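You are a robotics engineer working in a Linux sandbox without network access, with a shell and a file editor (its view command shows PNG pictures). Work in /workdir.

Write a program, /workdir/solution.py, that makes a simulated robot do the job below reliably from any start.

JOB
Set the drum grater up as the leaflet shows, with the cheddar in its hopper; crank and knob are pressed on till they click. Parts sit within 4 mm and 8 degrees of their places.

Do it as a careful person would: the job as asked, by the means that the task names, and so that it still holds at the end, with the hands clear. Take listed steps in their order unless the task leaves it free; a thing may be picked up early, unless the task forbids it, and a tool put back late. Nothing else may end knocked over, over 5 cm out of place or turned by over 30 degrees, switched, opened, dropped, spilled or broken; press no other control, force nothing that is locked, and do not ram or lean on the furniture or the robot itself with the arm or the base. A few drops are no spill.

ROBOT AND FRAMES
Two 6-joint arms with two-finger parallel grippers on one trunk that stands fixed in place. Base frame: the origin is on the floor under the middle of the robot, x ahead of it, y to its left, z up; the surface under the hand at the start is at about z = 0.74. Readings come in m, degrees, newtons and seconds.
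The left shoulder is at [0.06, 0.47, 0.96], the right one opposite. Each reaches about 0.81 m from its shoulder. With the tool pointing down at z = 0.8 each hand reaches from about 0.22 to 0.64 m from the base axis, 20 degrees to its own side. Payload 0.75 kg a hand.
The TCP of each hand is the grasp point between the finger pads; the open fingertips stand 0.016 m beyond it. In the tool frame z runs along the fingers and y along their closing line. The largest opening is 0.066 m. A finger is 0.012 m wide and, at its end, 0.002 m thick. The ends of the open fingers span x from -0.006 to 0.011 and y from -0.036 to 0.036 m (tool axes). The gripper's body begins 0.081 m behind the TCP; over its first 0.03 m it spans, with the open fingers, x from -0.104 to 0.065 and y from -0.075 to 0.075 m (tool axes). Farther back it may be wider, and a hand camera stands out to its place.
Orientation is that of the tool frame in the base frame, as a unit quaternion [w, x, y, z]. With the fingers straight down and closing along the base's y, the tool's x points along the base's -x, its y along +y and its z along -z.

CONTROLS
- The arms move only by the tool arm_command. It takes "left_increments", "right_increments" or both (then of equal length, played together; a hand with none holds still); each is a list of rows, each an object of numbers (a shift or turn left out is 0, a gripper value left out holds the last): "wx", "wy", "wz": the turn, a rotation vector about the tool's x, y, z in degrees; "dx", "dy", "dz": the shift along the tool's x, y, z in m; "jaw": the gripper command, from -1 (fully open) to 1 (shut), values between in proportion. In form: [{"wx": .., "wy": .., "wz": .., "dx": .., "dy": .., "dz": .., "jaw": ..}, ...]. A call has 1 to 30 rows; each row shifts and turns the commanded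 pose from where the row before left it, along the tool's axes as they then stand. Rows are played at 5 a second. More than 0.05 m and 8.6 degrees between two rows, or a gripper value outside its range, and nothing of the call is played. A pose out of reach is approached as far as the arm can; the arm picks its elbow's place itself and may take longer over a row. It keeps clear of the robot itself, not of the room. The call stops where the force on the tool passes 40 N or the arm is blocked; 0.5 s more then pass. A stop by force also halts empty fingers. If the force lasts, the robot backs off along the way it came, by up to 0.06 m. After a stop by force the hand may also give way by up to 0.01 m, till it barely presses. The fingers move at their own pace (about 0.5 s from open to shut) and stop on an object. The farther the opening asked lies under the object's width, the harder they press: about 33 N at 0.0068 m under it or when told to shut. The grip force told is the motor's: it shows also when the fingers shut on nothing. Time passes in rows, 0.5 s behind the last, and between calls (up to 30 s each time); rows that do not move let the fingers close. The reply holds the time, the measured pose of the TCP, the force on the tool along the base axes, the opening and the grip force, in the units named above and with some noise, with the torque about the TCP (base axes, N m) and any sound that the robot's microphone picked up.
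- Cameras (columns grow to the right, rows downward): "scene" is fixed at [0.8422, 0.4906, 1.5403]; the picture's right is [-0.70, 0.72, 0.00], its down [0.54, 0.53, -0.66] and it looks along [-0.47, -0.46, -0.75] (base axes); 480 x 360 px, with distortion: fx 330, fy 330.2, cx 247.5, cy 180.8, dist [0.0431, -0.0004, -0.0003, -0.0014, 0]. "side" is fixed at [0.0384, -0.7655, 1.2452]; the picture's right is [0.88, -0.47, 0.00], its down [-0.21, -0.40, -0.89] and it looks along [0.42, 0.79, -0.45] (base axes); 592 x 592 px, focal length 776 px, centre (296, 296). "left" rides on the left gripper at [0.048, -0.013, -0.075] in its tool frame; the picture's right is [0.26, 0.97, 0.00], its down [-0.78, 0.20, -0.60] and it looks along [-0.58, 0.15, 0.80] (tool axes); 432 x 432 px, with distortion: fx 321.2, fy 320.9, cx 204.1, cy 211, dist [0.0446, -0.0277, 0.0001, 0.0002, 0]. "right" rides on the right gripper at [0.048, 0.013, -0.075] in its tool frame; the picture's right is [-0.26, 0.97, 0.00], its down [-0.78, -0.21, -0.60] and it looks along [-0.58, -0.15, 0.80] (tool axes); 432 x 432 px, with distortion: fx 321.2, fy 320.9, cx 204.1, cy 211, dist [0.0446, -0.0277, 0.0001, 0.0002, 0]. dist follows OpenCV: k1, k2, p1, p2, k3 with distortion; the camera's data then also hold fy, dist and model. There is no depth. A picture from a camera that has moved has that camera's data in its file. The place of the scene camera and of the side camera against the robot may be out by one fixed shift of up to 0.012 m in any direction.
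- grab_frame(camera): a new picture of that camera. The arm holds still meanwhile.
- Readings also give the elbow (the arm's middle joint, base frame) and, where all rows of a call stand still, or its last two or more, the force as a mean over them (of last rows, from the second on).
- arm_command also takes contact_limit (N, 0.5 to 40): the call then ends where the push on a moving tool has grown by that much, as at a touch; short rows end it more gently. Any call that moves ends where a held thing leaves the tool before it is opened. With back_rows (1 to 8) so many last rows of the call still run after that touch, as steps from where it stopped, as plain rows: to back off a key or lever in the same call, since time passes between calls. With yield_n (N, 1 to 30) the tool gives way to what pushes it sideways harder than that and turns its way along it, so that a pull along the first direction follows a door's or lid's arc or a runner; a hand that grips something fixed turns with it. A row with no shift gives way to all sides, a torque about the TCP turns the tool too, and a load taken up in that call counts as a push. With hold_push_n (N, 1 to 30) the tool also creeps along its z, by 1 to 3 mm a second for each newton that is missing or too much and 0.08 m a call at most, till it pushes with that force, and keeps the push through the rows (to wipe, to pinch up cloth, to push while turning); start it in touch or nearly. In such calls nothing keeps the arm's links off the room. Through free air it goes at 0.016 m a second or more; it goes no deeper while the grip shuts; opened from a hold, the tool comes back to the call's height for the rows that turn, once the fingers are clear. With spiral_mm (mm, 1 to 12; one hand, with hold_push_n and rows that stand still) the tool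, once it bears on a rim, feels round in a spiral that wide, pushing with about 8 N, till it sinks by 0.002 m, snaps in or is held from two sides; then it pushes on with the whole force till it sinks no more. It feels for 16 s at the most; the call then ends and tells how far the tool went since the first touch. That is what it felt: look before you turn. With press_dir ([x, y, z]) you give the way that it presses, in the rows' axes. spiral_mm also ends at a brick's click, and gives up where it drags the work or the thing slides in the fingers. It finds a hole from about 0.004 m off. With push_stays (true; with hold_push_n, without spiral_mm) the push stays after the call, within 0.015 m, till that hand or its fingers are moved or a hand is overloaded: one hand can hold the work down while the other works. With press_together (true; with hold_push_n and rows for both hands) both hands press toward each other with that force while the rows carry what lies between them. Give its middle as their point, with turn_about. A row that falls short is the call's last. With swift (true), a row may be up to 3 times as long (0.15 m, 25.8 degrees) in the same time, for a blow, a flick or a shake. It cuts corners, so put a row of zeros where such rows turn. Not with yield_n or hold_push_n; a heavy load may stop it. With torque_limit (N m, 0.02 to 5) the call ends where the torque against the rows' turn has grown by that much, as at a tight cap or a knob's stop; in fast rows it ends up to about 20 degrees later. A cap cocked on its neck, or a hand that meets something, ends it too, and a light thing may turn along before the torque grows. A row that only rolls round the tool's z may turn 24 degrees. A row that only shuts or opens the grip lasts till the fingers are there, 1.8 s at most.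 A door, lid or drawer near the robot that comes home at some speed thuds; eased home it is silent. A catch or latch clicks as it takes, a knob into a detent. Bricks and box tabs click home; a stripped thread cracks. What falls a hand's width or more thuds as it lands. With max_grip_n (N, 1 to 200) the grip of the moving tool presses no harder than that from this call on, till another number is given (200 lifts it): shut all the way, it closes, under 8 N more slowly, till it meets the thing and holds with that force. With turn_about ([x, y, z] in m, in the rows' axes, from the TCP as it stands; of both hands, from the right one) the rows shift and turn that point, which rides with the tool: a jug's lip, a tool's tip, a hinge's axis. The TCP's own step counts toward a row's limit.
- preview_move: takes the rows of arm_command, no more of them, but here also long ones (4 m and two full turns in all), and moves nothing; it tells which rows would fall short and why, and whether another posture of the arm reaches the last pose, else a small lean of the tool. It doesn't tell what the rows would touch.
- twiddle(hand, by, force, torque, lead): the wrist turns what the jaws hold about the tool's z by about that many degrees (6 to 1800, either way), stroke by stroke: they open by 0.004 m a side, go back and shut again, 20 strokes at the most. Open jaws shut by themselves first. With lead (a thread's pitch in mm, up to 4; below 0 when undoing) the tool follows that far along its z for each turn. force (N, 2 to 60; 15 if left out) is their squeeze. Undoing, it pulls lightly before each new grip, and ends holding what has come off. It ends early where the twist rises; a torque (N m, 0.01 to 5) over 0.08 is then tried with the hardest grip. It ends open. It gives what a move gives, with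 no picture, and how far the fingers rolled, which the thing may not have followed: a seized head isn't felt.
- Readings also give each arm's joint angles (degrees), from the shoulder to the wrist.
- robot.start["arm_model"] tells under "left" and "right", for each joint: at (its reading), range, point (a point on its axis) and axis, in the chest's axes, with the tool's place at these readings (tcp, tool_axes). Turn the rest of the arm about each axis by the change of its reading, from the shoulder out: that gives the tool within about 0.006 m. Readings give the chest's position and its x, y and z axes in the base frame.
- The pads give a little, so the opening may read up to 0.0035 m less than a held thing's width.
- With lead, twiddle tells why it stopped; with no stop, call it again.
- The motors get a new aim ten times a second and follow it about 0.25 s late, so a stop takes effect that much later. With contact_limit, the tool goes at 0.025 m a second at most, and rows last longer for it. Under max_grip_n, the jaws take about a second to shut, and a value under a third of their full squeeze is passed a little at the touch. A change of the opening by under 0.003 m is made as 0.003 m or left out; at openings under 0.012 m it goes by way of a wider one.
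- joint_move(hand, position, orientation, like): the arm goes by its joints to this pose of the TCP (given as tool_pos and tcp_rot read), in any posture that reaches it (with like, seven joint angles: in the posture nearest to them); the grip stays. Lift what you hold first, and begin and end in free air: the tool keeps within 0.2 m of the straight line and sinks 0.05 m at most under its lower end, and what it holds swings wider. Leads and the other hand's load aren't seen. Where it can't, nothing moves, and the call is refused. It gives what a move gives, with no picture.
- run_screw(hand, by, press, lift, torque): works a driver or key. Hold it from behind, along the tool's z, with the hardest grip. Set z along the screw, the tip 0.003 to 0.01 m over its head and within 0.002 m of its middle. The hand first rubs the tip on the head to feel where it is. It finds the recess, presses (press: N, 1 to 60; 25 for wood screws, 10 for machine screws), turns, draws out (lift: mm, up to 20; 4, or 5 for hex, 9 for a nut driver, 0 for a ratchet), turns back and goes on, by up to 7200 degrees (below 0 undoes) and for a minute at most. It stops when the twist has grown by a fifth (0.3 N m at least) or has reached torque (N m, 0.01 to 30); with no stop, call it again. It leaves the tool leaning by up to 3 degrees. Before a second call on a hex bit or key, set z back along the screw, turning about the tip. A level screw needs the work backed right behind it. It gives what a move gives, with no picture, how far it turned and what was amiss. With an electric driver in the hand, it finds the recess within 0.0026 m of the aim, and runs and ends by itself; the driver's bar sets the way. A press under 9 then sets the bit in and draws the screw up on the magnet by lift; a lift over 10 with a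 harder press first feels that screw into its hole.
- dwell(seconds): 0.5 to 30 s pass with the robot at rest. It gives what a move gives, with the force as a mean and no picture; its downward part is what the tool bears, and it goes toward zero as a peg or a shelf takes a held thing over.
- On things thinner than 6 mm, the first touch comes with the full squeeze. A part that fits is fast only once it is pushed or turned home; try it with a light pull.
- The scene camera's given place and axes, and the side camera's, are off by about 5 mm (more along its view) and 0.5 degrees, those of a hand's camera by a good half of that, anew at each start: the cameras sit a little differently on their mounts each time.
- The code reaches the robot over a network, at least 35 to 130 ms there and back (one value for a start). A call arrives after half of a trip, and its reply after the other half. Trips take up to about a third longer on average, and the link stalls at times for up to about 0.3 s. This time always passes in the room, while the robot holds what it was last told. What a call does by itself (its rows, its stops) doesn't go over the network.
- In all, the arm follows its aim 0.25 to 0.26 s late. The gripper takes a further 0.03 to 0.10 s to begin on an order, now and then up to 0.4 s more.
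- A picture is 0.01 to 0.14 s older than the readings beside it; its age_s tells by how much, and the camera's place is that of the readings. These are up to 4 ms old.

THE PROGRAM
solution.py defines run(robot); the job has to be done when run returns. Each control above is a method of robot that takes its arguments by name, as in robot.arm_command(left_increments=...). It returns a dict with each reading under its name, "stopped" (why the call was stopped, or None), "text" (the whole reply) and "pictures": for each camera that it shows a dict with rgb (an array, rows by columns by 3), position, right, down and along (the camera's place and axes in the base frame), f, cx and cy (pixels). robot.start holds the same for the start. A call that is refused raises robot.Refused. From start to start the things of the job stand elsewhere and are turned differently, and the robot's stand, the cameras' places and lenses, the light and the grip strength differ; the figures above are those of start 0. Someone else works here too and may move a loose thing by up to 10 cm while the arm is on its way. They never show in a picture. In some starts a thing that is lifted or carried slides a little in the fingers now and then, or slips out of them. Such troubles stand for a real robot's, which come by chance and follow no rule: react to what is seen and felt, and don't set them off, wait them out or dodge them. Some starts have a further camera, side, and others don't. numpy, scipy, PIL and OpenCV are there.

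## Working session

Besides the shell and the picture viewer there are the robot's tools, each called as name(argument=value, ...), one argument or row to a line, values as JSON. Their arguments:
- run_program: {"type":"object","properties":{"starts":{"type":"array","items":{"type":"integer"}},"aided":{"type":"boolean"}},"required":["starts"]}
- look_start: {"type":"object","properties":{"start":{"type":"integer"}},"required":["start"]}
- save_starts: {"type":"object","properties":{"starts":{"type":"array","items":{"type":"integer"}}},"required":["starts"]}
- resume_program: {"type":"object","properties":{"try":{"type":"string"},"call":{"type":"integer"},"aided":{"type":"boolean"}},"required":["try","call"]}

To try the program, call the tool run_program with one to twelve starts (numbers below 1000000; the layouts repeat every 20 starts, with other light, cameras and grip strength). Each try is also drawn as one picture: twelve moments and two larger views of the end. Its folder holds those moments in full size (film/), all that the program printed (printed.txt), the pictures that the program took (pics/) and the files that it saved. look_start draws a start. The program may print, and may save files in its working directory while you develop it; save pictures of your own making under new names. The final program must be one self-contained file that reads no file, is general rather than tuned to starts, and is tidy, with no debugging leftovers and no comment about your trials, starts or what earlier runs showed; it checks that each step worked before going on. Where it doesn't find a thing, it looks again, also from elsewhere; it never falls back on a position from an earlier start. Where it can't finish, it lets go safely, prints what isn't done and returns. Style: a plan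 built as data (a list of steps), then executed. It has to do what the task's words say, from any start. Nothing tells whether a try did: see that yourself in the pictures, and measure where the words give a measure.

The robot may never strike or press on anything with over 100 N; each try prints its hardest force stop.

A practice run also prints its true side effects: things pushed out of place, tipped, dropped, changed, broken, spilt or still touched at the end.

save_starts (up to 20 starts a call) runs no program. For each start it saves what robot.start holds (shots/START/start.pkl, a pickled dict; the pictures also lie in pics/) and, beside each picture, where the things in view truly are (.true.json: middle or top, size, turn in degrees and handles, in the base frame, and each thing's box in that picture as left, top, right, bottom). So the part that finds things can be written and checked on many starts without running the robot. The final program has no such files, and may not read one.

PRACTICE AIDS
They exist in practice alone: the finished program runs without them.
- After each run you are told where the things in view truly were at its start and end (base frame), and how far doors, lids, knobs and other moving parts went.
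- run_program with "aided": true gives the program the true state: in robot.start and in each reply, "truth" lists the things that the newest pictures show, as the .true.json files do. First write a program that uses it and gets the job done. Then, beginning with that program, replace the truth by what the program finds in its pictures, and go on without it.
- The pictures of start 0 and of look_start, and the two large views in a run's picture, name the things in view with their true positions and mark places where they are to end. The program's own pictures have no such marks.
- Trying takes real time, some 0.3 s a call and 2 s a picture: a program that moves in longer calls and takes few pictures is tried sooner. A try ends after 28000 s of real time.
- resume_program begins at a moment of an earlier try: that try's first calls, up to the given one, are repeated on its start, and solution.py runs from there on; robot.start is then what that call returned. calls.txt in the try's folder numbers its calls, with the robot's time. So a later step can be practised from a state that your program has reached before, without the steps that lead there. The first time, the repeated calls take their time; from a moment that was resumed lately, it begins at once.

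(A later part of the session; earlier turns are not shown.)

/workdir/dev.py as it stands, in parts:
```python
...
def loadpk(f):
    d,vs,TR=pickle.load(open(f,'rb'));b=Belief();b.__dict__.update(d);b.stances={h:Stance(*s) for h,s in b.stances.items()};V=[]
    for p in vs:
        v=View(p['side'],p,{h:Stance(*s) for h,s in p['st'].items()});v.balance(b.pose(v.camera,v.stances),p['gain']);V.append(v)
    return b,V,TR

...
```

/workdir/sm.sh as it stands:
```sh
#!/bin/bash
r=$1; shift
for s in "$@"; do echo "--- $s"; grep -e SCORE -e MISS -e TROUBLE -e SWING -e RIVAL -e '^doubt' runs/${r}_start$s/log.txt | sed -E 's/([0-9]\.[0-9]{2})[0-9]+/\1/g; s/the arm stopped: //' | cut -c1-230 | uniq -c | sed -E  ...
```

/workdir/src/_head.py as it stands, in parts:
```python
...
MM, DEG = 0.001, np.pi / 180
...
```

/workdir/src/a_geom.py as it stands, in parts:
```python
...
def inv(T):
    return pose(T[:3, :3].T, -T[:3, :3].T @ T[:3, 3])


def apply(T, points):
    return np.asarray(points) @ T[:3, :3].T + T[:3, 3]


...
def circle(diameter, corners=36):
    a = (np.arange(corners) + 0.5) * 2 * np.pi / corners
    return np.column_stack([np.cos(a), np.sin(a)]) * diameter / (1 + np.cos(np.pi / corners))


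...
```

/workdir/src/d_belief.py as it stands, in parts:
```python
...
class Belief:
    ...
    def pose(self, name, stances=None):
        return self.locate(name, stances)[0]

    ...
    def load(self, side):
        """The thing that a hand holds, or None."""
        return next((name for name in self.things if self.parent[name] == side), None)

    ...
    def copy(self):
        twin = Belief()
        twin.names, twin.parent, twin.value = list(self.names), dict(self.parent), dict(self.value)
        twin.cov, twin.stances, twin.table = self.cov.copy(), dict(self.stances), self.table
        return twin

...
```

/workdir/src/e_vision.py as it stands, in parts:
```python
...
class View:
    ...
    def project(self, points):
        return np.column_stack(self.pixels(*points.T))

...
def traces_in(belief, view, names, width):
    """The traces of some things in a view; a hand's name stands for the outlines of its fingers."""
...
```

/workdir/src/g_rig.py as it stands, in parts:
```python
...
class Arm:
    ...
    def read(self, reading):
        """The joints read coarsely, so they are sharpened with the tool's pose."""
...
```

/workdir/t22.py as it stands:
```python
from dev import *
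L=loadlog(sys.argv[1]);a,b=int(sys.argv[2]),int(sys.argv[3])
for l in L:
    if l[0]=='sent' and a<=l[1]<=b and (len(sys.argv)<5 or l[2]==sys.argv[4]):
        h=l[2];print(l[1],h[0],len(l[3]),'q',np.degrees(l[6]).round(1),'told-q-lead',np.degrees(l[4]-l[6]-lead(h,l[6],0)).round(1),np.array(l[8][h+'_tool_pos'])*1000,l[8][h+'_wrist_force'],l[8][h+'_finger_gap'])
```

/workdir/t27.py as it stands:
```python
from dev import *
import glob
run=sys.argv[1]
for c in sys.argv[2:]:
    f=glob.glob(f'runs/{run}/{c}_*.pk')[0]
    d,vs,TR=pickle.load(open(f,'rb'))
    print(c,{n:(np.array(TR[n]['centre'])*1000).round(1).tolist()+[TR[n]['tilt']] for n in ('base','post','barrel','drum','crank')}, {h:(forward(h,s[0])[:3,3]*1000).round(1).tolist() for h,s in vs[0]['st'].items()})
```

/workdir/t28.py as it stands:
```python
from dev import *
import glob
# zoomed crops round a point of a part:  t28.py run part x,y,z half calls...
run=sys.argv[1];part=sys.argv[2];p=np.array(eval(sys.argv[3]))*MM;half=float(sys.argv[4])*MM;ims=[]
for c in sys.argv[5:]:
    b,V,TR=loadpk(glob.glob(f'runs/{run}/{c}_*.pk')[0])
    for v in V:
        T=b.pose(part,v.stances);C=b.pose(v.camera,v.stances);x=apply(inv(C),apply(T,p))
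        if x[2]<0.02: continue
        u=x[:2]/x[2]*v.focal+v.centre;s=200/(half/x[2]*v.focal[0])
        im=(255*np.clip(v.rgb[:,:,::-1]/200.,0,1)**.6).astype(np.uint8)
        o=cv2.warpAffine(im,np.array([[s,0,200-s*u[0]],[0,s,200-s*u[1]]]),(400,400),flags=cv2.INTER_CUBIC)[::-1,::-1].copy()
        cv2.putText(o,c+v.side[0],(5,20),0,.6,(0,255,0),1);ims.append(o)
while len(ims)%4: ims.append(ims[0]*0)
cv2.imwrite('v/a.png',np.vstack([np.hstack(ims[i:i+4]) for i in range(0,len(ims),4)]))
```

```bash
cd /workdir && cp -r src old/src_029 && ./sm.sh 029 6 16 17 18; grep -c CROWDED runs/029_*/log.txt | tr '\n' ' '; grep -v -e bearings -e choose -e steer -e track runs/029_start4/log.txt | awk '/SLID crank/{p=1} p{print} /not seen in its seat/{exit}' | grep -v -e stroke -e advance -e '^plan' | cut -c1-170 | awk 'NR<36 || NR>52'
```

```text
--- 6
SWING 8.09 ((6.7), 8);SWING -0.45 ((-0.7), 0);SCORE base -92.0 bowl 1,1,0 | post 0,0,0 y-1 | barrel -0,2,0 y-1 | drum -1,2,-1 | crank -1,-1,-1 | knob -0,-1,-1 | hopper 0,0,0 y-1 | cheddar -1,0,0 y-1 t3 | pusher -1,-1,-0 y-1 t3 roll ((-0.6), 0) {'knob', 'crank'};
--- 16
TROUBLE 174 the grater is no longer as it was ;doubt barrel;SWING -1.33 ((-0.8), 1);SCORE base -91.0 bowl -0,1,0 | post -0,1,0 y0 | barrel 0,-0,0 y0 | drum -0,-0,-1 | crank 0,-0,-1 | knob -0,-1,-1 | hopper 0,-0,0 y1 | cheddar 1,-1,0 y1 t3 | pusher 0,-1,-0 y1 t3 roll ((-1.0), 1) {'knob', 'crank'};
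--- 17
TROUBLE 67 the bowl has shifted in the fingers ;SWING -6.62 ((-6.0), 7);SWING 0.35 ((0.9), 1);SCORE base -95.0 bowl 1,1,0 | post 0,0,0 y0 | barrel 0,1,0 y0 | drum -1,1,-1 | crank -1,1,-1 | knob -1,1,-1 | hopper -1,0,0 y0 | cheddar -1,2,0 y-1 t2 | pusher -1,2,-0 y1 t2 roll ((0.5), 1) {'knob', 'crank'};
--- 18
TROUBLE 25 the base is no longer where it was ;doubt base;SWING 3.75 ((3.6), 3);SWING -0.55 ((-0.3), 1);SCORE base -89.0 bowl 1,1,-0 | post 0,0,-0 y0 | barrel -1,0,-0 y-1 | drum -0,0,-1 | crank -1,-1,-1 | knob -0,-1,-1 | hopper -1,1,-0 y-1 | cheddar 1,2,-0 y-1 t2 | pusher -1,2,-0 y-1 t2 roll ((0.0), 1) {'knob', 'crank'};
runs/029_start16/log.txt:0 runs/029_start17/log.txt:0 runs/029_start18/log.txt:0 runs/029_start4/log.txt:0 runs/029_start6/log.txt:0 runs/029_start9/log.txt:0 SLID crank [ 0.07  0.12  1.22  0.62 -1.42  0.12]
== state crank call 306 t 602.2 cpu 106 wall 762
handiest barrel ((0.5345440174588703), 'left') [ 0.15 -0.97 -0.17]
 observe 308 ['left'] lost [] 
handiest crank ((0.973248296821057), 'right') [-0.14  0.97 -0.2 ]
 observe 312 ['right'] lost [] 
   press 0 [0. 0. 0.] [0. 0. 0.] 0.0 [ 1.2 -0.3 -2.5] [-3.6 -1.2 -0.9]
   press 1 [0.37 0.07 0.02] [ 0.4  -0.88 -0.34] 0.9 [-4.4  3.6  0.2] [ 5.3 -0.2 -2.6]
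   press 2 [ 0.3   0.36 -0.09] [ 0.66 -1.05 -0.32] 1.5 [-4.3  6.6 -1.1] [-3.2 -5.7 -0.6]
   press 3 [-0.04  0.26 -0.21] [ 0.22 -1.16 -0.68] 1.4 [ 0.8  6.8 -3.9] [-0.4 -9.6  0. ]
   press 4 [-0.42  0.38 -1.18] [-0.05 -1.15 -0.79] 1.6 [1.1 8.6 0.2] [ -2.9 -13.2   0.7]
   press 5 [-0.21  0.36 -1.06] [ 0.01 -1.19 -0.91] 1.6 [-1.7 12.  -2.9] [ -7.4 -16.8   0.2]
   press 6 [-0.36  0.09 -0.97] [-0.52 -1.42 -0.22] 1.5 [ 1.1 12.6 -4.2] [  5.5 -14.3  -1.7]
   press 7 [-0.08  0.07 -0.81] [-0.3  -1.69 -0.54] 1.7 [-4.2 19.4 -0.8] [ -4.5 -21.6   2.8]
   press 8 [-0.26  0.2  -0.7 ] [-0.43 -1.84 -0.7 ] 2.0 [-5.9 21.4  1.1] [  4.3 -20.6  -0.1]
   press 9 [-0.31  0.1   0.12] [-0.43 -1.91 -0.71] 2.0 [-9.4 26.1  2.4] [ -3.  -24.9   2.3]
  !! 324 None heard: snap
   press 10 [-0.44  0.13  0.02] [ 0.04 -2.18 -0.61] 2.3 [-4.3 27.2 -0.2] [  4.  -27.2   0.6]
 observe 329 ['left', 'right'] lost [] 
== state knob call 329 t 631.5 cpu 107 wall 798
 examine 333 knob True knob[ 0.3  2.5 -0.5] tilt 91.8/90
 observe 335 ['right'] lost [] crank[-0.4 -0.1  1.1] tilt 90.0/90 knob[-0.5 -0.9 -3.8] tilt 93.1/90
 gripped knob 0.0221 0.024 33.0
 observe 340 ['right'] lost [] crank[-0.4 -0.1  1.1] tilt 90.0/90 knob[-0.2 -1.4 -2. ] tilt 93.4/90
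== state knob call 340 t 662.2 cpu 115 wall 829
 observe 346 ['left', 'right'] lost [] crank[-0.1  0.9  1. ] tilt 89.8/90 knob[ 0.4 -2.2  1. ] tilt 87.5/92
 observe 349 ['left', 'right'] lost [] crank[-0.1  0.9  0.8] tilt 89.8/90 knob[ 0.7 -2.2  0.5] tilt 89.8/90
   short knob 0.02 [-1.01  0.11 -3.89] [-4.8 -9.3 -0.4]
   given way [-0.07  5.05  0.39  2.04 -1.79  0.26]
MISS knob 1
 observe 359 ['left', 'right'] lost [] crank[-0.5  0.3  0.9] tilt 89.8/90 knob[ 0.1 -2.7  0.5] tilt 89.4/90
   short knob 0.02 [-3.76 -0.9  -1.88] [-2.6 -9.5  0.8]
   given way [ 0.9   3.08  0.38  2.63 -2.14  0.44]
MISS knob 1
 observe 370 ['left', 'right'] lost [] crank[0.  0.8 1. ] tilt 89.9/90 knob[-0.1 -2.7  0.3] tilt 89.9/89
MISS knob 1
TROUBLE 411 the knob does not go in 
== state knob call 412 t 761.6 cpu 128 wall 955
doubt crank
 slab base[0.  0.7 1.7] tilt 0.0/0
 examine 418 post True post[-0.2 -0.1  0.1] tilt 0.0/0
FIT post 0.5 0.2
 examine 422 barrel True barrel[0.  0.5 0.3] tilt 0.1/0
FIT barrel 0.7 0.2
 examine 427 drum True drum[-0.4 -0.9  0.8] tilt 89.9/90
FIT drum 1.3 7.7
TROUBLE 427 the drum is not seen in its seat 
```

```bash
cd /workdir && python3 t28.py 029_start4 knob 0,0,16 32 333 335 340 349 && grep -B4 'examine 333' runs/029_start4/log.txt | cut -c1-200; grep -e 'choose knob' runs/029_start4/log.txt | head -1
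```

```text
== state knob call 329 t 631.5 cpu 107 wall 798
  bearings left board:0.74/7 right board:0.90/60 cheddar:0.88/43 pusher:0.80/56 hopper:0.55/84 base:0.69/49 bowl:0.72/13 post:0.84/14 barrel:0.74/41 drum:0.47/6 crank:0.69/44 right:0.78/73
  choose knob [0.72 0.66 0.66]
  track knob 0.70/45 rival 0.72 [0.5  0.65] [-0.2   0.04 -0.1   0.43 -0.04 -0.62] [0.55 1.2 ]
 examine 333 knob True knob[ 0.3  2.5 -0.5] tilt 91.8/90
  choose knob [0.73 0.74 0.74 0.73 0.73 0.74 0.73 0.74]
```

View /workdir/v/a.png

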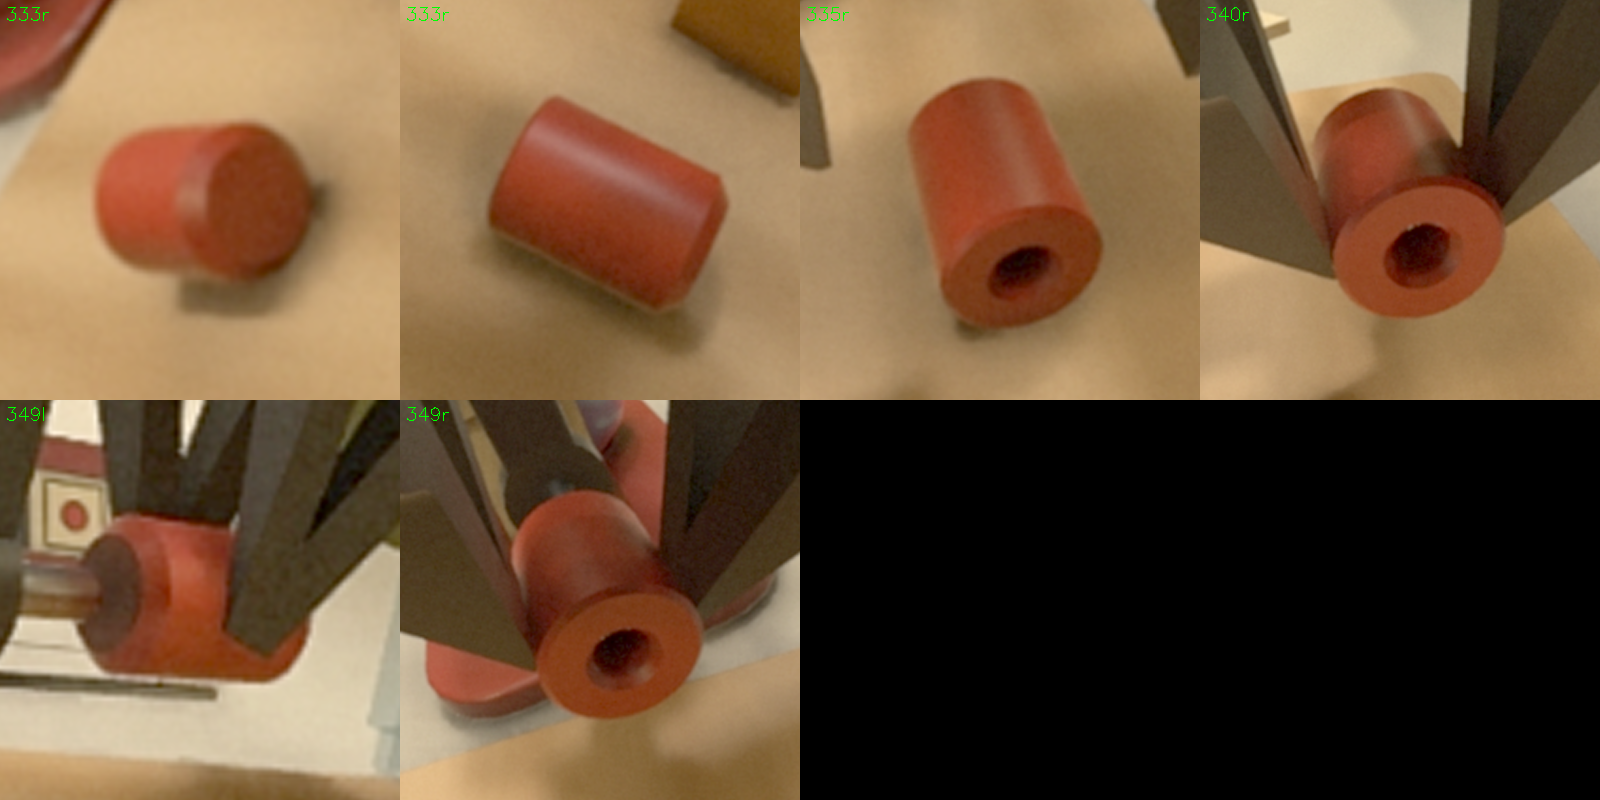

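```bash
cd /workdir && sed -n 131,152p src/e_vision.py; grep -v -e bearings -e choose -e steer runs/029_start9/log.txt | awk '/state crank/{n++} n>=2' | grep -v -e stroke -e advance -e '^plan' -e FIT -e handiest -e '!!' | sed -E "s/\['left', 'right'\]/LR/; s/drum\[[^]]*\] tilt [0-9./]*//; s/rival [0-9.]* \[[^]]*\]//; s/ +/ /g" | cut -c1-125 | head -75
```

```text
    def solids(self, belief, without=()):
        """The things and fingers that may block the view, each with its pose in the camera's frame."""
        to_camera = inv(belief.pose(self.camera, self.stances))
        solids = {name: (SHAPES[name], to_camera @ belief.pose(name, self.stances))
                  for name in belief.things if name not in without}
        for side, stance in self.stances.items():
            for k, T in enumerate(fingers(to_camera @ belief.pose(side, self.stances), stance.gap)):
                solids[side, k] = FINGER_HULL, T
        return solids

    def render(self, belief, without=()):
        """The depth and paint of what is known to show in each coarse pixel."""
        camera = belief.pose(self.camera, self.stances)
        ground = self.on_plane(camera, TABLE_TOP)
        depth = np.linalg.norm(ground - camera[:3, 3], axis=1)
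        paint = np.where(belief.over_table(ground), TABLE, -1)
        for shape, T in self.solids(belief, without).values():
            distance, colour = shape.cast(inv(T)[:3, 3], self.grid @ T[:3, :3])
            nearer = (distance < depth) & (colour != GLASS) & (colour >= 0)
            depth[nearer], paint[nearer] = distance[nearer], colour[nearer]
        return (depth * self.grid[:, 2]).astype(np.float32), paint

== state crank call 237 t 497.3 cpu 102 wall 632
 track crank 0.53/87 [ 0.48 2.17 -0.14 1.87 -0.46 0.49] [2.63 4.59]
 observe 241 LR lost [] crank[-0.8 0.6 0.4] tilt 92.9/93
 track crank 0.69/86 [ 0.24 0.35 0.05 -0.03 -0.08 -0.08] [0.19 0.07]
 observe 244 LR lost [] crank[-0.2 0.4 0.6] tilt 89.3/90
 observe 246 ['left'] lost [] 
 track crank 0.69/56 [-0.13 -1. -0.26 -1.19 0.24 -0.06] [0.46 0.51]
 observe 251 LR lost [] crank[-0.6 -0.9 0.3] tilt 88.6/90
 short crank 0.013 [-0.26 1.83 -6.02] [-1.4 -6.9 -1.1]
 short crank 0.003 [-1.04 5.35 1.53] [ -9.7 -13.8 7.9]
 short crank 0.003 [-1.14 6.98 0.55] [-11.6 -16.2 9.4]
 track crank 0.27/42 [-0.01 1.84 -1.13 -0.36 2.03 0.1 ] [0.93 3.23]
 observe 266 LR lost ['crank'] crank[83.3 25.6 75.1] tilt 90.8/90
 track crank 0.20/98 [ 1.68 2.59 -0.83 -0.02 -0.11 -1.62] [4.65 7.92]
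 examine 270 crank False crank[83.7 25.6 75.5] tilt 90.5/90
TROUBLE 270 the crank has not stayed on 
== state crank call 271 t 563.5 cpu 112 wall 719
 track crank 0.24/125 [ 1.64 1.52 -0.6 0.99 0.33 -3.71] [ 2.52 12.7 ]
 found crank [0.62 0.59 0.57 0.57]
 RIVAL crank 0.25 0.6809017093251398 ((0.10532239871665261), (145.54181631083773))
 track crank 0.61/53 [ 0.84 0.45 0.02 -1.02 0.86 1.57] [0.81 1.7 ]
 examine 275 crank True crank[10.7 -3.2 5.9] tilt 93.5/90
 track crank 0.24/59 [-0.23 0.05 -0.06 0.74 -0.08 -0.88] [ 8.7 10.99]
 observe 277 ['right'] lost [] crank[4.4 3.2 4.9] tilt 94.8/90
 gripped crank 0.0088 0.01 32.7
 track crank 0.55/46 [ 0.93 0.55 -2.51 1.26 3.55 0.79] [11.59 1.12]
 observe 282 ['right'] lost [] crank[-0.1 -0.6 -5.8] tilt 91.6/92
 track crank 0.88/34 [ 0.09 0.04 -0.23 0.2 -0.49 -0.03] [0.71 1.32]
 observe 285 ['right'] lost [] crank[-0.5 -0.2 -6.1] tilt 90.0/91
 track crank 0.74/94 [-0.68 1.03 1.05 -0.01 0.05 -0.32] [0.24 0.27]
 examine 294 crank True crank[0.1 0.2 0.1] tilt 89.9/90
 track crank 0.72/77 [-0.12 -0.13 0.11 0.21 0.12 0.01] [0.63 0.65]
 observe 296 ['right'] lost [] crank[0. 0. 0.1] tilt 90.2/90
 gripped crank 0.0065 0.008 33.4
 track crank 0.75/76 [ 0.03 -0.04 0.78 1.18 0.5 0.02] [0.06 0.27]
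 observe 302 ['right'] lost [] crank[-1. -0.4 0.7] tilt 91.9/91
 track crank 0.75/75 [-0.12 0.16 0.02 0.22 0.21 0.06] [0.13 0.48]
 observe 305 ['right'] lost [] crank[-1. 1. 0.2] tilt 0.2/1
 track crank 0.73/120 [ 0.48 -0.36 -0.72 0.08 0.74 0.18] [0.2 0.15]
 examine 315 crank True crank[-0.6 -0.4 -0.2] tilt 0.1/0
 track crank 0.58/45 [ 0.02 -0.07 0.03 0. -0.01 -0.02] [1.83 3.61]
 observe 318 ['right'] lost [] crank[-0.1 -1.6 1.3] tilt 3.9/0
 gripped crank 0.0228 0.024 32.5
TROUBLE 323 the arm stopped: stopped in row 7 (right hand): the held thing left the tool; the commanded pose is now the measu
== state crank call 324 t 688.6 cpu 125 wall 836
 track crank 0.56/126 [-4.55 0.07 -2.61 -2.54 2.85 4.03] [1.48 4.13]
 examine 328 crank True crank[-0.7 -1.4 -0.2] tilt 0.1/0
 track crank 0.65/47 [ 0.09 0.05 0. -0.03 0.02 -0.16] [0.55 0.73]
 observe 330 ['right'] lost [] crank[-0.6 -1.3 -0.2] tilt 0.1/0
 gripped crank 0.0224 0.024 32.8
 track crank 0.65/57 [ 0.65 0.26 2.67 2.26 -3.04 -0.04] [3.43 5.65]
 observe 336 ['right'] lost [] crank[-0.5 -1.3 2.2] tilt 4.0/1
== state crank call 336 t 715.0 cpu 128 wall 857
 track crank 0.66/84 [ 0.77 1.12 0.28 2.9 -1.06 -0.11] [0.06 0.82]
 observe 342 LR lost [] crank[-0.4 0.1 0.9] tilt 93.5/94
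 track crank 0.66/83 [ 0.28 0.51 0.02 0.05 -0.24 -0.03] [0.09 0.29]
 observe 345 LR lost [] crank[-0.5 -0.5 0.7] tilt 90.4/91
 observe 348 ['left'] lost [] 
 track crank 0.63/58 [-0.07 -0.99 -0.24 -1.02 0.06 -0.01] [0.56 1.12]
 observe 353 LR lost [] crank[-0.3 -0.9 -0.1] tilt 89.8/92
 short crank 0.013 [ 0.99 3.5 -2.29] [-0.8 -8.5 -0.3]
MISS crank 1
 track crank 0.66/58 [-0.06 -0.52 -0.11 -0.66 0.11 -0.03] [0.22 1.05]
 observe 359 LR lost [] crank[-0.3 -1.1 0.4] tilt 90.3/93
 short crank 0.013 [-0.43 3.41 -3.83] [ 1.8 -9.2 1.1]
 short crank 0.003 [-1.83 5.18 3. ] [-13.1 -13.9 6.8]
 short crank 0.003 [-1.87 6.07 2.2 ] [ -3.3 -13.8 9.6]
 short crank 0.003 [-2.27 8.04 1.09] [-11.8 -22.1 10.5]
 track crank 0.24/45 [ 0.69 0.28 -0.21 -0.79 0.28 -0.53] [ 3.12 17.33]
 observe 370 LR lost ['crank'] crank[27.4 26.3 75. ] tilt 90.9/90
 track crank 0.21/100 [ 1.24 2.35 -0.47 -1.1 -2.72 -0.26] [5.04 9.47]
 examine 374 crank False crank[27.8 26.7 75.3] tilt 90.7/90
TROUBLE 374 the crank has not stayed on 
== state crank call 375 t 788.9 cpu 137 wall 937
 track crank 0.23/128 [ 1.35 1.35 0.39 -0.21 -0.99 -1.43] [3.59 2.85]
```

```bash
cd /workdir && python3 t28.py 029_start9 drum 0,0,107 30 241 251 266 270 && grep -e shaft -e SCORE runs/029_start9/log.txt | cut -c1-250; python3 t27.py 029_start9 251 266 353 370 | cut -c1-300; python3 t22.py 029_start9 251 263 | cut -c1-170
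```

```text
  choose shaft [0.6  0.7  0.75 0.73 0.69 0.41 0.39 0.46 0.52]
 shaft 150 ((0.6), 0)
SCORE base -92.0 bowl -0,-0,0 | post -1,0,0 y1 | barrel 0,1,0 y2 | drum -2,0,-1 | crank 437,25,-78 | knob 163,-61,-38 | hopper 255,109,-144 y-17 | cheddar 285,9,-136 y-22 | pusher 328,72,-178 y-14 roll ((-0.3), 8) set()
251 {'base': [396.0, -26.0, 757.0, 0], 'post': [395.0, -66.0, 791.0, 0], 'barrel': [395.0, -70.0, 860.0, 0], 'drum': [395.0, -70.0, 863.0, 90], 'crank': [396.0, -142.0, 833.0, 90]} {'left': [388.9, -2.5, 863.6], 'right': [390.6, -148.3, 865.0]}
266 {'base': [396.0, -26.0, 757.0, 0], 'post': [395.0, -65.0, 791.0, 0], 'barrel': [395.0, -69.0, 860.0, 0], 'drum': [395.0, -67.0, 863.0, 90], 'crank': [317.0, -153.0, 758.0, 90]} {'left': [389.2, 43.5, 867.9], 'right': [392.6, -179.5, 870.5]}
353 {'base': [396.0, -26.0, 757.0, 0], 'post': [395.0, -66.0, 791.0, 0], 'barrel': [395.0, -70.0, 860.0, 0], 'drum': [395.0, -69.0, 863.0, 90], 'crank': [395.0, -140.0, 830.0, 92]} {'left': [387.7, -3.4, 861.6], 'right': [392.5, -145.3, 867.1]}
370 {'base': [396.0, -26.0, 757.0, 0], 'post': [395.0, -65.0, 791.0, 0], 'barrel': [395.0, -70.0, 860.0, 0], 'drum': [395.0, -68.0, 863.0, 90], 'crank': [374.0, -155.0, 758.0, 90]} {'left': [385.7, 43.1, 867.1], 'right': [404.2, -173.6, 891.4]}
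252 r 4 q [  21.6   32.4  120.6  104.5   66.6 -157.3] told-q-lead [ 0.   0.  -0.1  0.2  0.   0. ] [ 389.1 -148.6  864.1] [-1.9, 0.4, -2.9] 0.0224
253 r 4 q [  21.6   32.4  120.6  104.9   66.6 -157.4] told-q-lead [-0.   0.   0.  -0.2  0.   0.1] [ 390.2 -148.3  864.7] [2.6, 0.0, -3.6] 0.0224
254 r 4 q [  21.6   32.4  120.6  104.9   66.6 -157.2] told-q-lead [-0.  -0.  -0.  -0.2 -0.   0.1] [ 390.  -148.4  864.6] [2.8, 2.5, -2.4] 0.0224
255 r 4 q [  21.6   32.4  120.6  104.9   66.6 -157.2] told-q-lead [-0.   0.  -0.  -0.   0.  -0.1] [ 389.9 -148.4  864.7] [2.6, 0.5, -4.5] 0.0224
256 r 4 q [  21.7   32.4  120.6  104.9   66.5 -157.2] told-q-lead [-0.   0.  -0.   0.   0.1 -0.1] [ 389.9 -148.4  864.7] [2.5, 1.3, -4.0] 0.0224
257 r 4 q [  21.7   32.4  120.6  104.9   66.5 -157.2] told-q-lead [ 0.  -0.   0.   0.  -0.  -0.1] [ 389.9 -148.4  864.7] [1.4, 0.0, -3.9] 0.0224
258 r 7 q [  23.4   32.3  120.6  107.8   65.  -157.7] told-q-lead [ 0.6  0.1  0.   0.4 -0.2 -0.3] [ 390.5 -138.6  864.9] [-1.4, -6.9, -1.1] 0.0224
259 r 6 q [  23.3   34.   119.3  108.4   67.1 -158.4] told-q-lead [ 0.8  1.1 -0.4  0.   0.6 -0.2] [ 394.  -136.2  864.3] [-9.7, -13.8, 7.9] 0.0224
260 r 6 q [  23.3   34.3  118.9  108.6   67.3 -158.4] told-q-lead [ 1.2  1.  -0.3  0.2 -0.1  0.1] [ 395.6 -135.2  864.3] [-11.6, -16.2, 9.4] 0.0224
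261 r 3 q [  23.2   34.3  118.8  108.3   67.3 -158.2] told-q-lead [ 0.1  0.   0.1  0.3 -0.  -0.2] [ 395.9 -135.5  864.5] [-1.8, -4.1, -1.2] 0.0224
262 r 0 q [  23.2   34.3  118.8  108.3   67.3 -158.1] told-q-lead [ 0.1  0.   0.1  0.3 -0.  -0.3] [ 395.9 -135.5  864.5] [-0.1, -1.7, -1.4] 0.0405
263 r 9 q [  16.5   31.6  123.1  102.3   70.5 -158.6] told-q-lead [-0.1 -0.3 -0.2 -0.1 -0.   0.2] [ 392.2 -179.5  870.2] [-2.7, -0.1, -4.8] 0.0405
```

View /workdir/v/a.png

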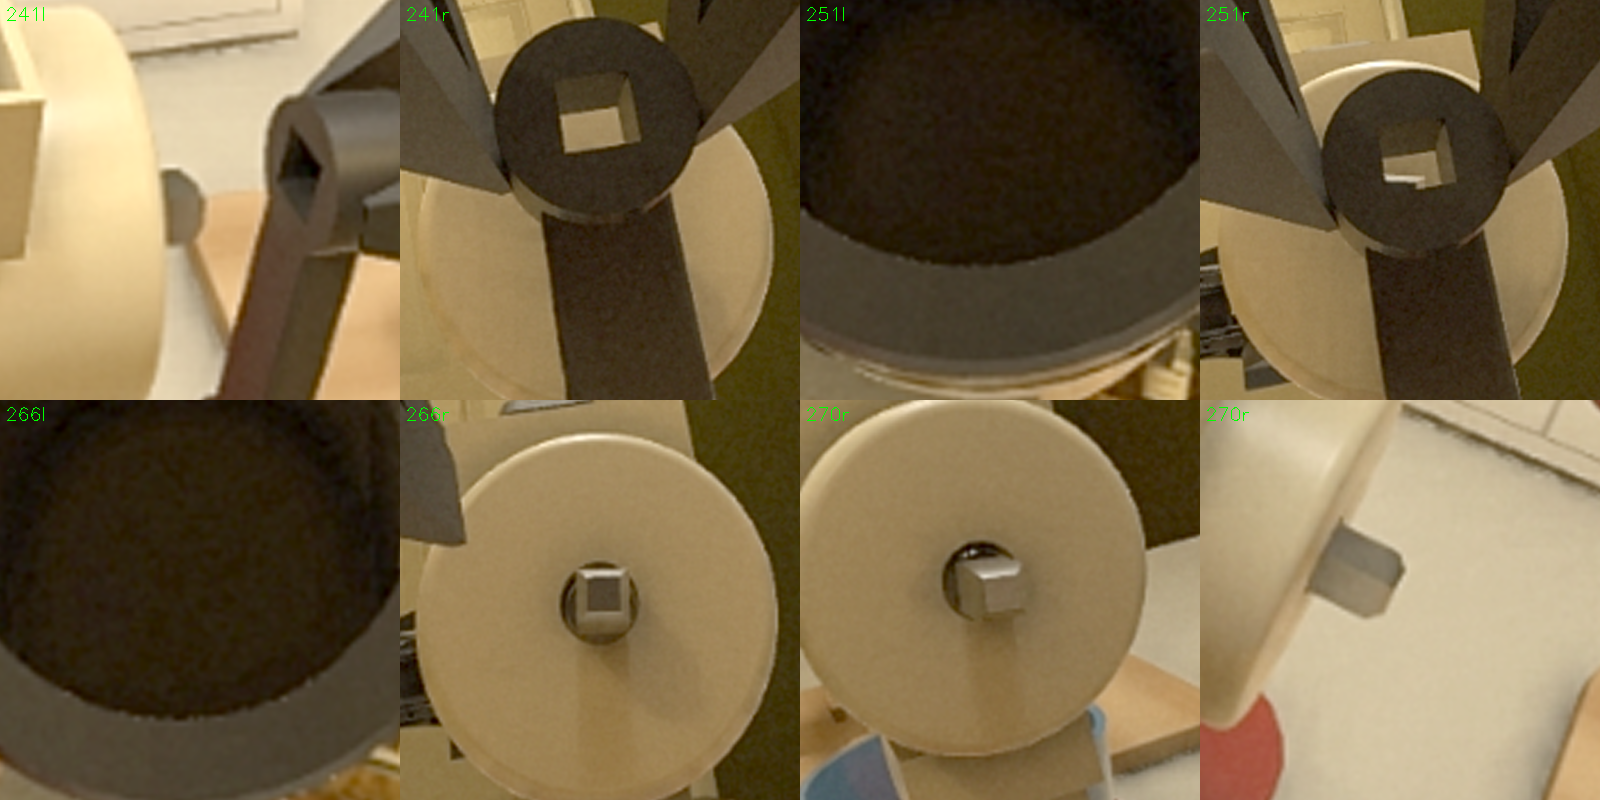

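```bash
cd /workdir && cat > t29.py <<'E'
from dev import *
import glob,re
def rec(f):
    with open(f,'rb') as h:
        while 1:
            try: yield pickle.load(h)
            except EOFError: return
for d in sorted(glob.glob('runs/'+sys.argv[1]+'_*')):
    L=open(d+'/log.txt').read().split('\n');out=[];R={r[1]:r for r in rec(d+'/log.pk') if r[0]=='sent'}
    for l in L:
        m=re.match(r" observe (\d+) \['left', 'right'\] lost \[\] drum\[(.*?)\].* crank\[(.*?)\]",l)
        if m: c=int(m[1]);e=np.array(m[3].split(),float)-np.array(m[2].split(),float)
        m=re.match(r"   short crank (\S+) \[(.*?)\] \[(.*?)\]",l)
        if m:
            F=np.array(m[3].split(),float);k=[k for k in R if k>c and np.allclose(R[k][8]['right_wrist_force'],F)][0];k0=min(k for k in R if k>c)
            dl=(R[k][8]['left_tool_pos'][1]-R[k0][8]['left_tool_pos'][1])*1000;df=R[k][8]['left_wrist_force'][1]-R[k0][8]['left_wrist_force'][1]
            o=np.array(m[2].split(),float)
            out.append((f'\n   e{e[0]:.1f},{e[2]:.1f} ' if m[1]=='0.013' else '')+f'({o[0]:.1f} {o[1]:.1f} {o[2]:.1f}) F{F[1]:.0f} L{dl:.1f}/{df:.0f}')
        if l.startswith(('MISS crank','SLID crank')) or 'crank has not stayed' in l: out.append(l[:4])
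    print(d[5:],' '.join(out).strip())
E
python3 t29.py '02[789]'
```

```text
027_start1 e0.3,-0.5 (0.5 2.6 -4.3) F-7 L1.8/2 (-0.7 0.7 -0.9) F-9 L1.0/2 SLID
027_start13 e1.0,0.0 (-1.1 -0.8 -7.2) F-1 L1.2/2 (-1.5 -0.5 -2.8) F-7 L1.2/2 SLID
027_start19 e-0.8,0.9 (-0.6 2.7 -5.0) F-6 L1.4/3 (-1.1 6.8 2.2) F-18 L4.8/7 MISS 
   e-0.9,1.0 (-0.4 2.8 -5.1) F-10 L2.1/4 (-0.8 6.3 3.4) F-17 L4.3/6 MISS 
   e-1.0,0.5 (-0.6 3.1 -5.3) F-6 L0.0/0 (-0.6 5.9 3.4) F-16 L1.9/1 MISS 
   e-0.5,-0.5 (0.3 4.8 -5.4) F-9 L3.1/5 MISS 
   e-1.5,-0.4 (-0.7 0.2 -6.7) F-6 L0.0/0 (0.2 5.7 0.1) F-13 L0.2/2 MISS 
   e-1.0,-0.4 (0.9 -0.2 -8.4) F-1 L0.2/0 (-0.8 1.9 -2.0) F-7 L0.1/0 SLID
027_start2 e0.2,-0.9 (-0.9 -1.1 -7.1) F-2 L0.8/1 (-0.3 0.6 -0.6) F-6 L0.8/1 SLID
027_start5 e0.3,-0.9 (0.7 -0.8 -6.7) F-5 L-0.2/-2 (0.6 1.0 -0.1) F-7 L0.3/-1 SLID
027_start7 e0.0,0.1 (-1.6 0.2 -8.8) F0 L0.1/1 (-0.4 0.6 -2.0) F-11 L0.1/-0 SLID
028_start10 e-0.6,0.2 (-0.2 -1.1 -6.2) F-2 L0.5/1 (-0.2 0.9 -1.9) F-8 L0.5/2 SLID
028_start11 e-0.1,-1.0 (0.0 -0.8 -6.7) F-4 L0.0/0 (0.7 0.8 -1.3) F-6 L0.3/0 SLID
028_start12 e-1.0,-0.8 (0.3 -1.0 -8.6) F-1 L0.0/0 (0.0 3.1 -0.9) F-7 L0.7/0 SLID
028_start14 e-1.0,0.5 (-0.6 -1.2 -7.3) F-4 L-0.1/-0 (-0.4 0.3 -2.2) F-8 L0.0/0 SLID
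028_start6 
028_start8 e-0.2,-1.0 (-0.5 -0.6 -7.7) F-3 L0.0/0 (-0.5 1.1 -2.4) F-5 L-0.1/-0 SLID
029_start16 e-0.6,0.5 (-1.2 0.4 -8.8) F0 L-0.2/-0 (-0.4 1.3 -1.8) F-4 L0.0/-0 SLID
029_start17 e0.0,0.3 (0.5 1.9 -5.9) F-6 L1.9/3 (-1.2 1.0 -1.7) F-8 L1.1/2 SLID
029_start18 e-0.2,-0.3 (-0.4 0.1 -7.7) F-5 L0.3/1 (-0.6 -0.3 -2.1) F-9 L0.2/-1 SLID
029_start4 e-0.8,0.2 (-1.0 -0.6 -7.7) F-4 L0.1/-1 (-0.5 -0.1 -2.0) F-6 L0.1/0 SLID
029_start6 e-0.6,-0.6 (-0.3 -0.8 -8.1) F-2 L0.7/-1 (-0.6 0.4 -1.8) F-6 L0.7/0 SLID
029_start9 e-0.4,-0.5 (-0.3 1.8 -6.0) F-7 L1.1/-2 (-1.0 5.3 1.5) F-14 L3.1/1 (-1.1 7.0 0.6) F-16 L4.1/4 TROU 
   e0.4,-0.2 (1.0 3.5 -2.3) F-8 L1.9/3 MISS 
   e-0.5,0.4 (-0.4 3.4 -3.8) F-9 L1.7/4 (-1.8 5.2 3.0) F-14 L3.3/6 (-1.9 6.1 2.2) F-14 L3.9/7 (-2.3 8.0 1.1) F-22 L5.1/9 TROU
```

```bash
cd /workdir && cat > t30.py <<'E'
from dev import *
import glob
# zoomed crops with overlay: part x,y,z half side run:call...
part=sys.argv[1];p=np.array(eval(sys.argv[2]))*MM;half=float(sys.argv[3])*MM;ims=[]
for rc in sys.argv[5:]:
    run,c=rc.split(':');b,V,TR=loadpk(glob.glob(f'runs/{run}/{c}_*.pk')[0])
    for v in V:
        if v.side[0] not in sys.argv[4]: continue
        T=b.pose(part,v.stances);C=b.pose(v.camera,v.stances);x=apply(inv(C),apply(T,p))
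        u=v.project(x[None])[0];s=200/(half/x[2]*v.focal[0])
        im=(255*np.clip(v.rgb[:,:,::-1]/200.,0,1)**.6).astype(np.uint8)
        o=cv2.warpAffine(im,np.array([[s,0,200-s*u[0]],[0,s,200-s*u[1]]]),(400,400),flags=cv2.INTER_CUBIC)
        for t in traces_in(b,v,b.things,1):
            for X_,Y_ in (t.uv-u)*s+200: cv2.circle(o,(int(X_*16),int(Y_*16)),20,(0,255,0),-1,cv2.LINE_AA,4)
        o=o[::-1,::-1].copy();cv2.putText(o,rc[4:]+v.side[0],(5,20),0,.6,(255,255,0),1);ims.append(o)
while len(ims)%4: ims.append(ims[0]*0)
cv2.imwrite('v/a.png',np.vstack([np.hstack(ims[i:i+4]) for i in range(0,len(ims),4)]))
E
python3 t30.py drum 0,0,107 26 r 029_start9:251 029_start9:353 029_start9:266 029_start9:370 027_start19:234 027_start19:240 029_start9:270
```

```text
(no output)
```

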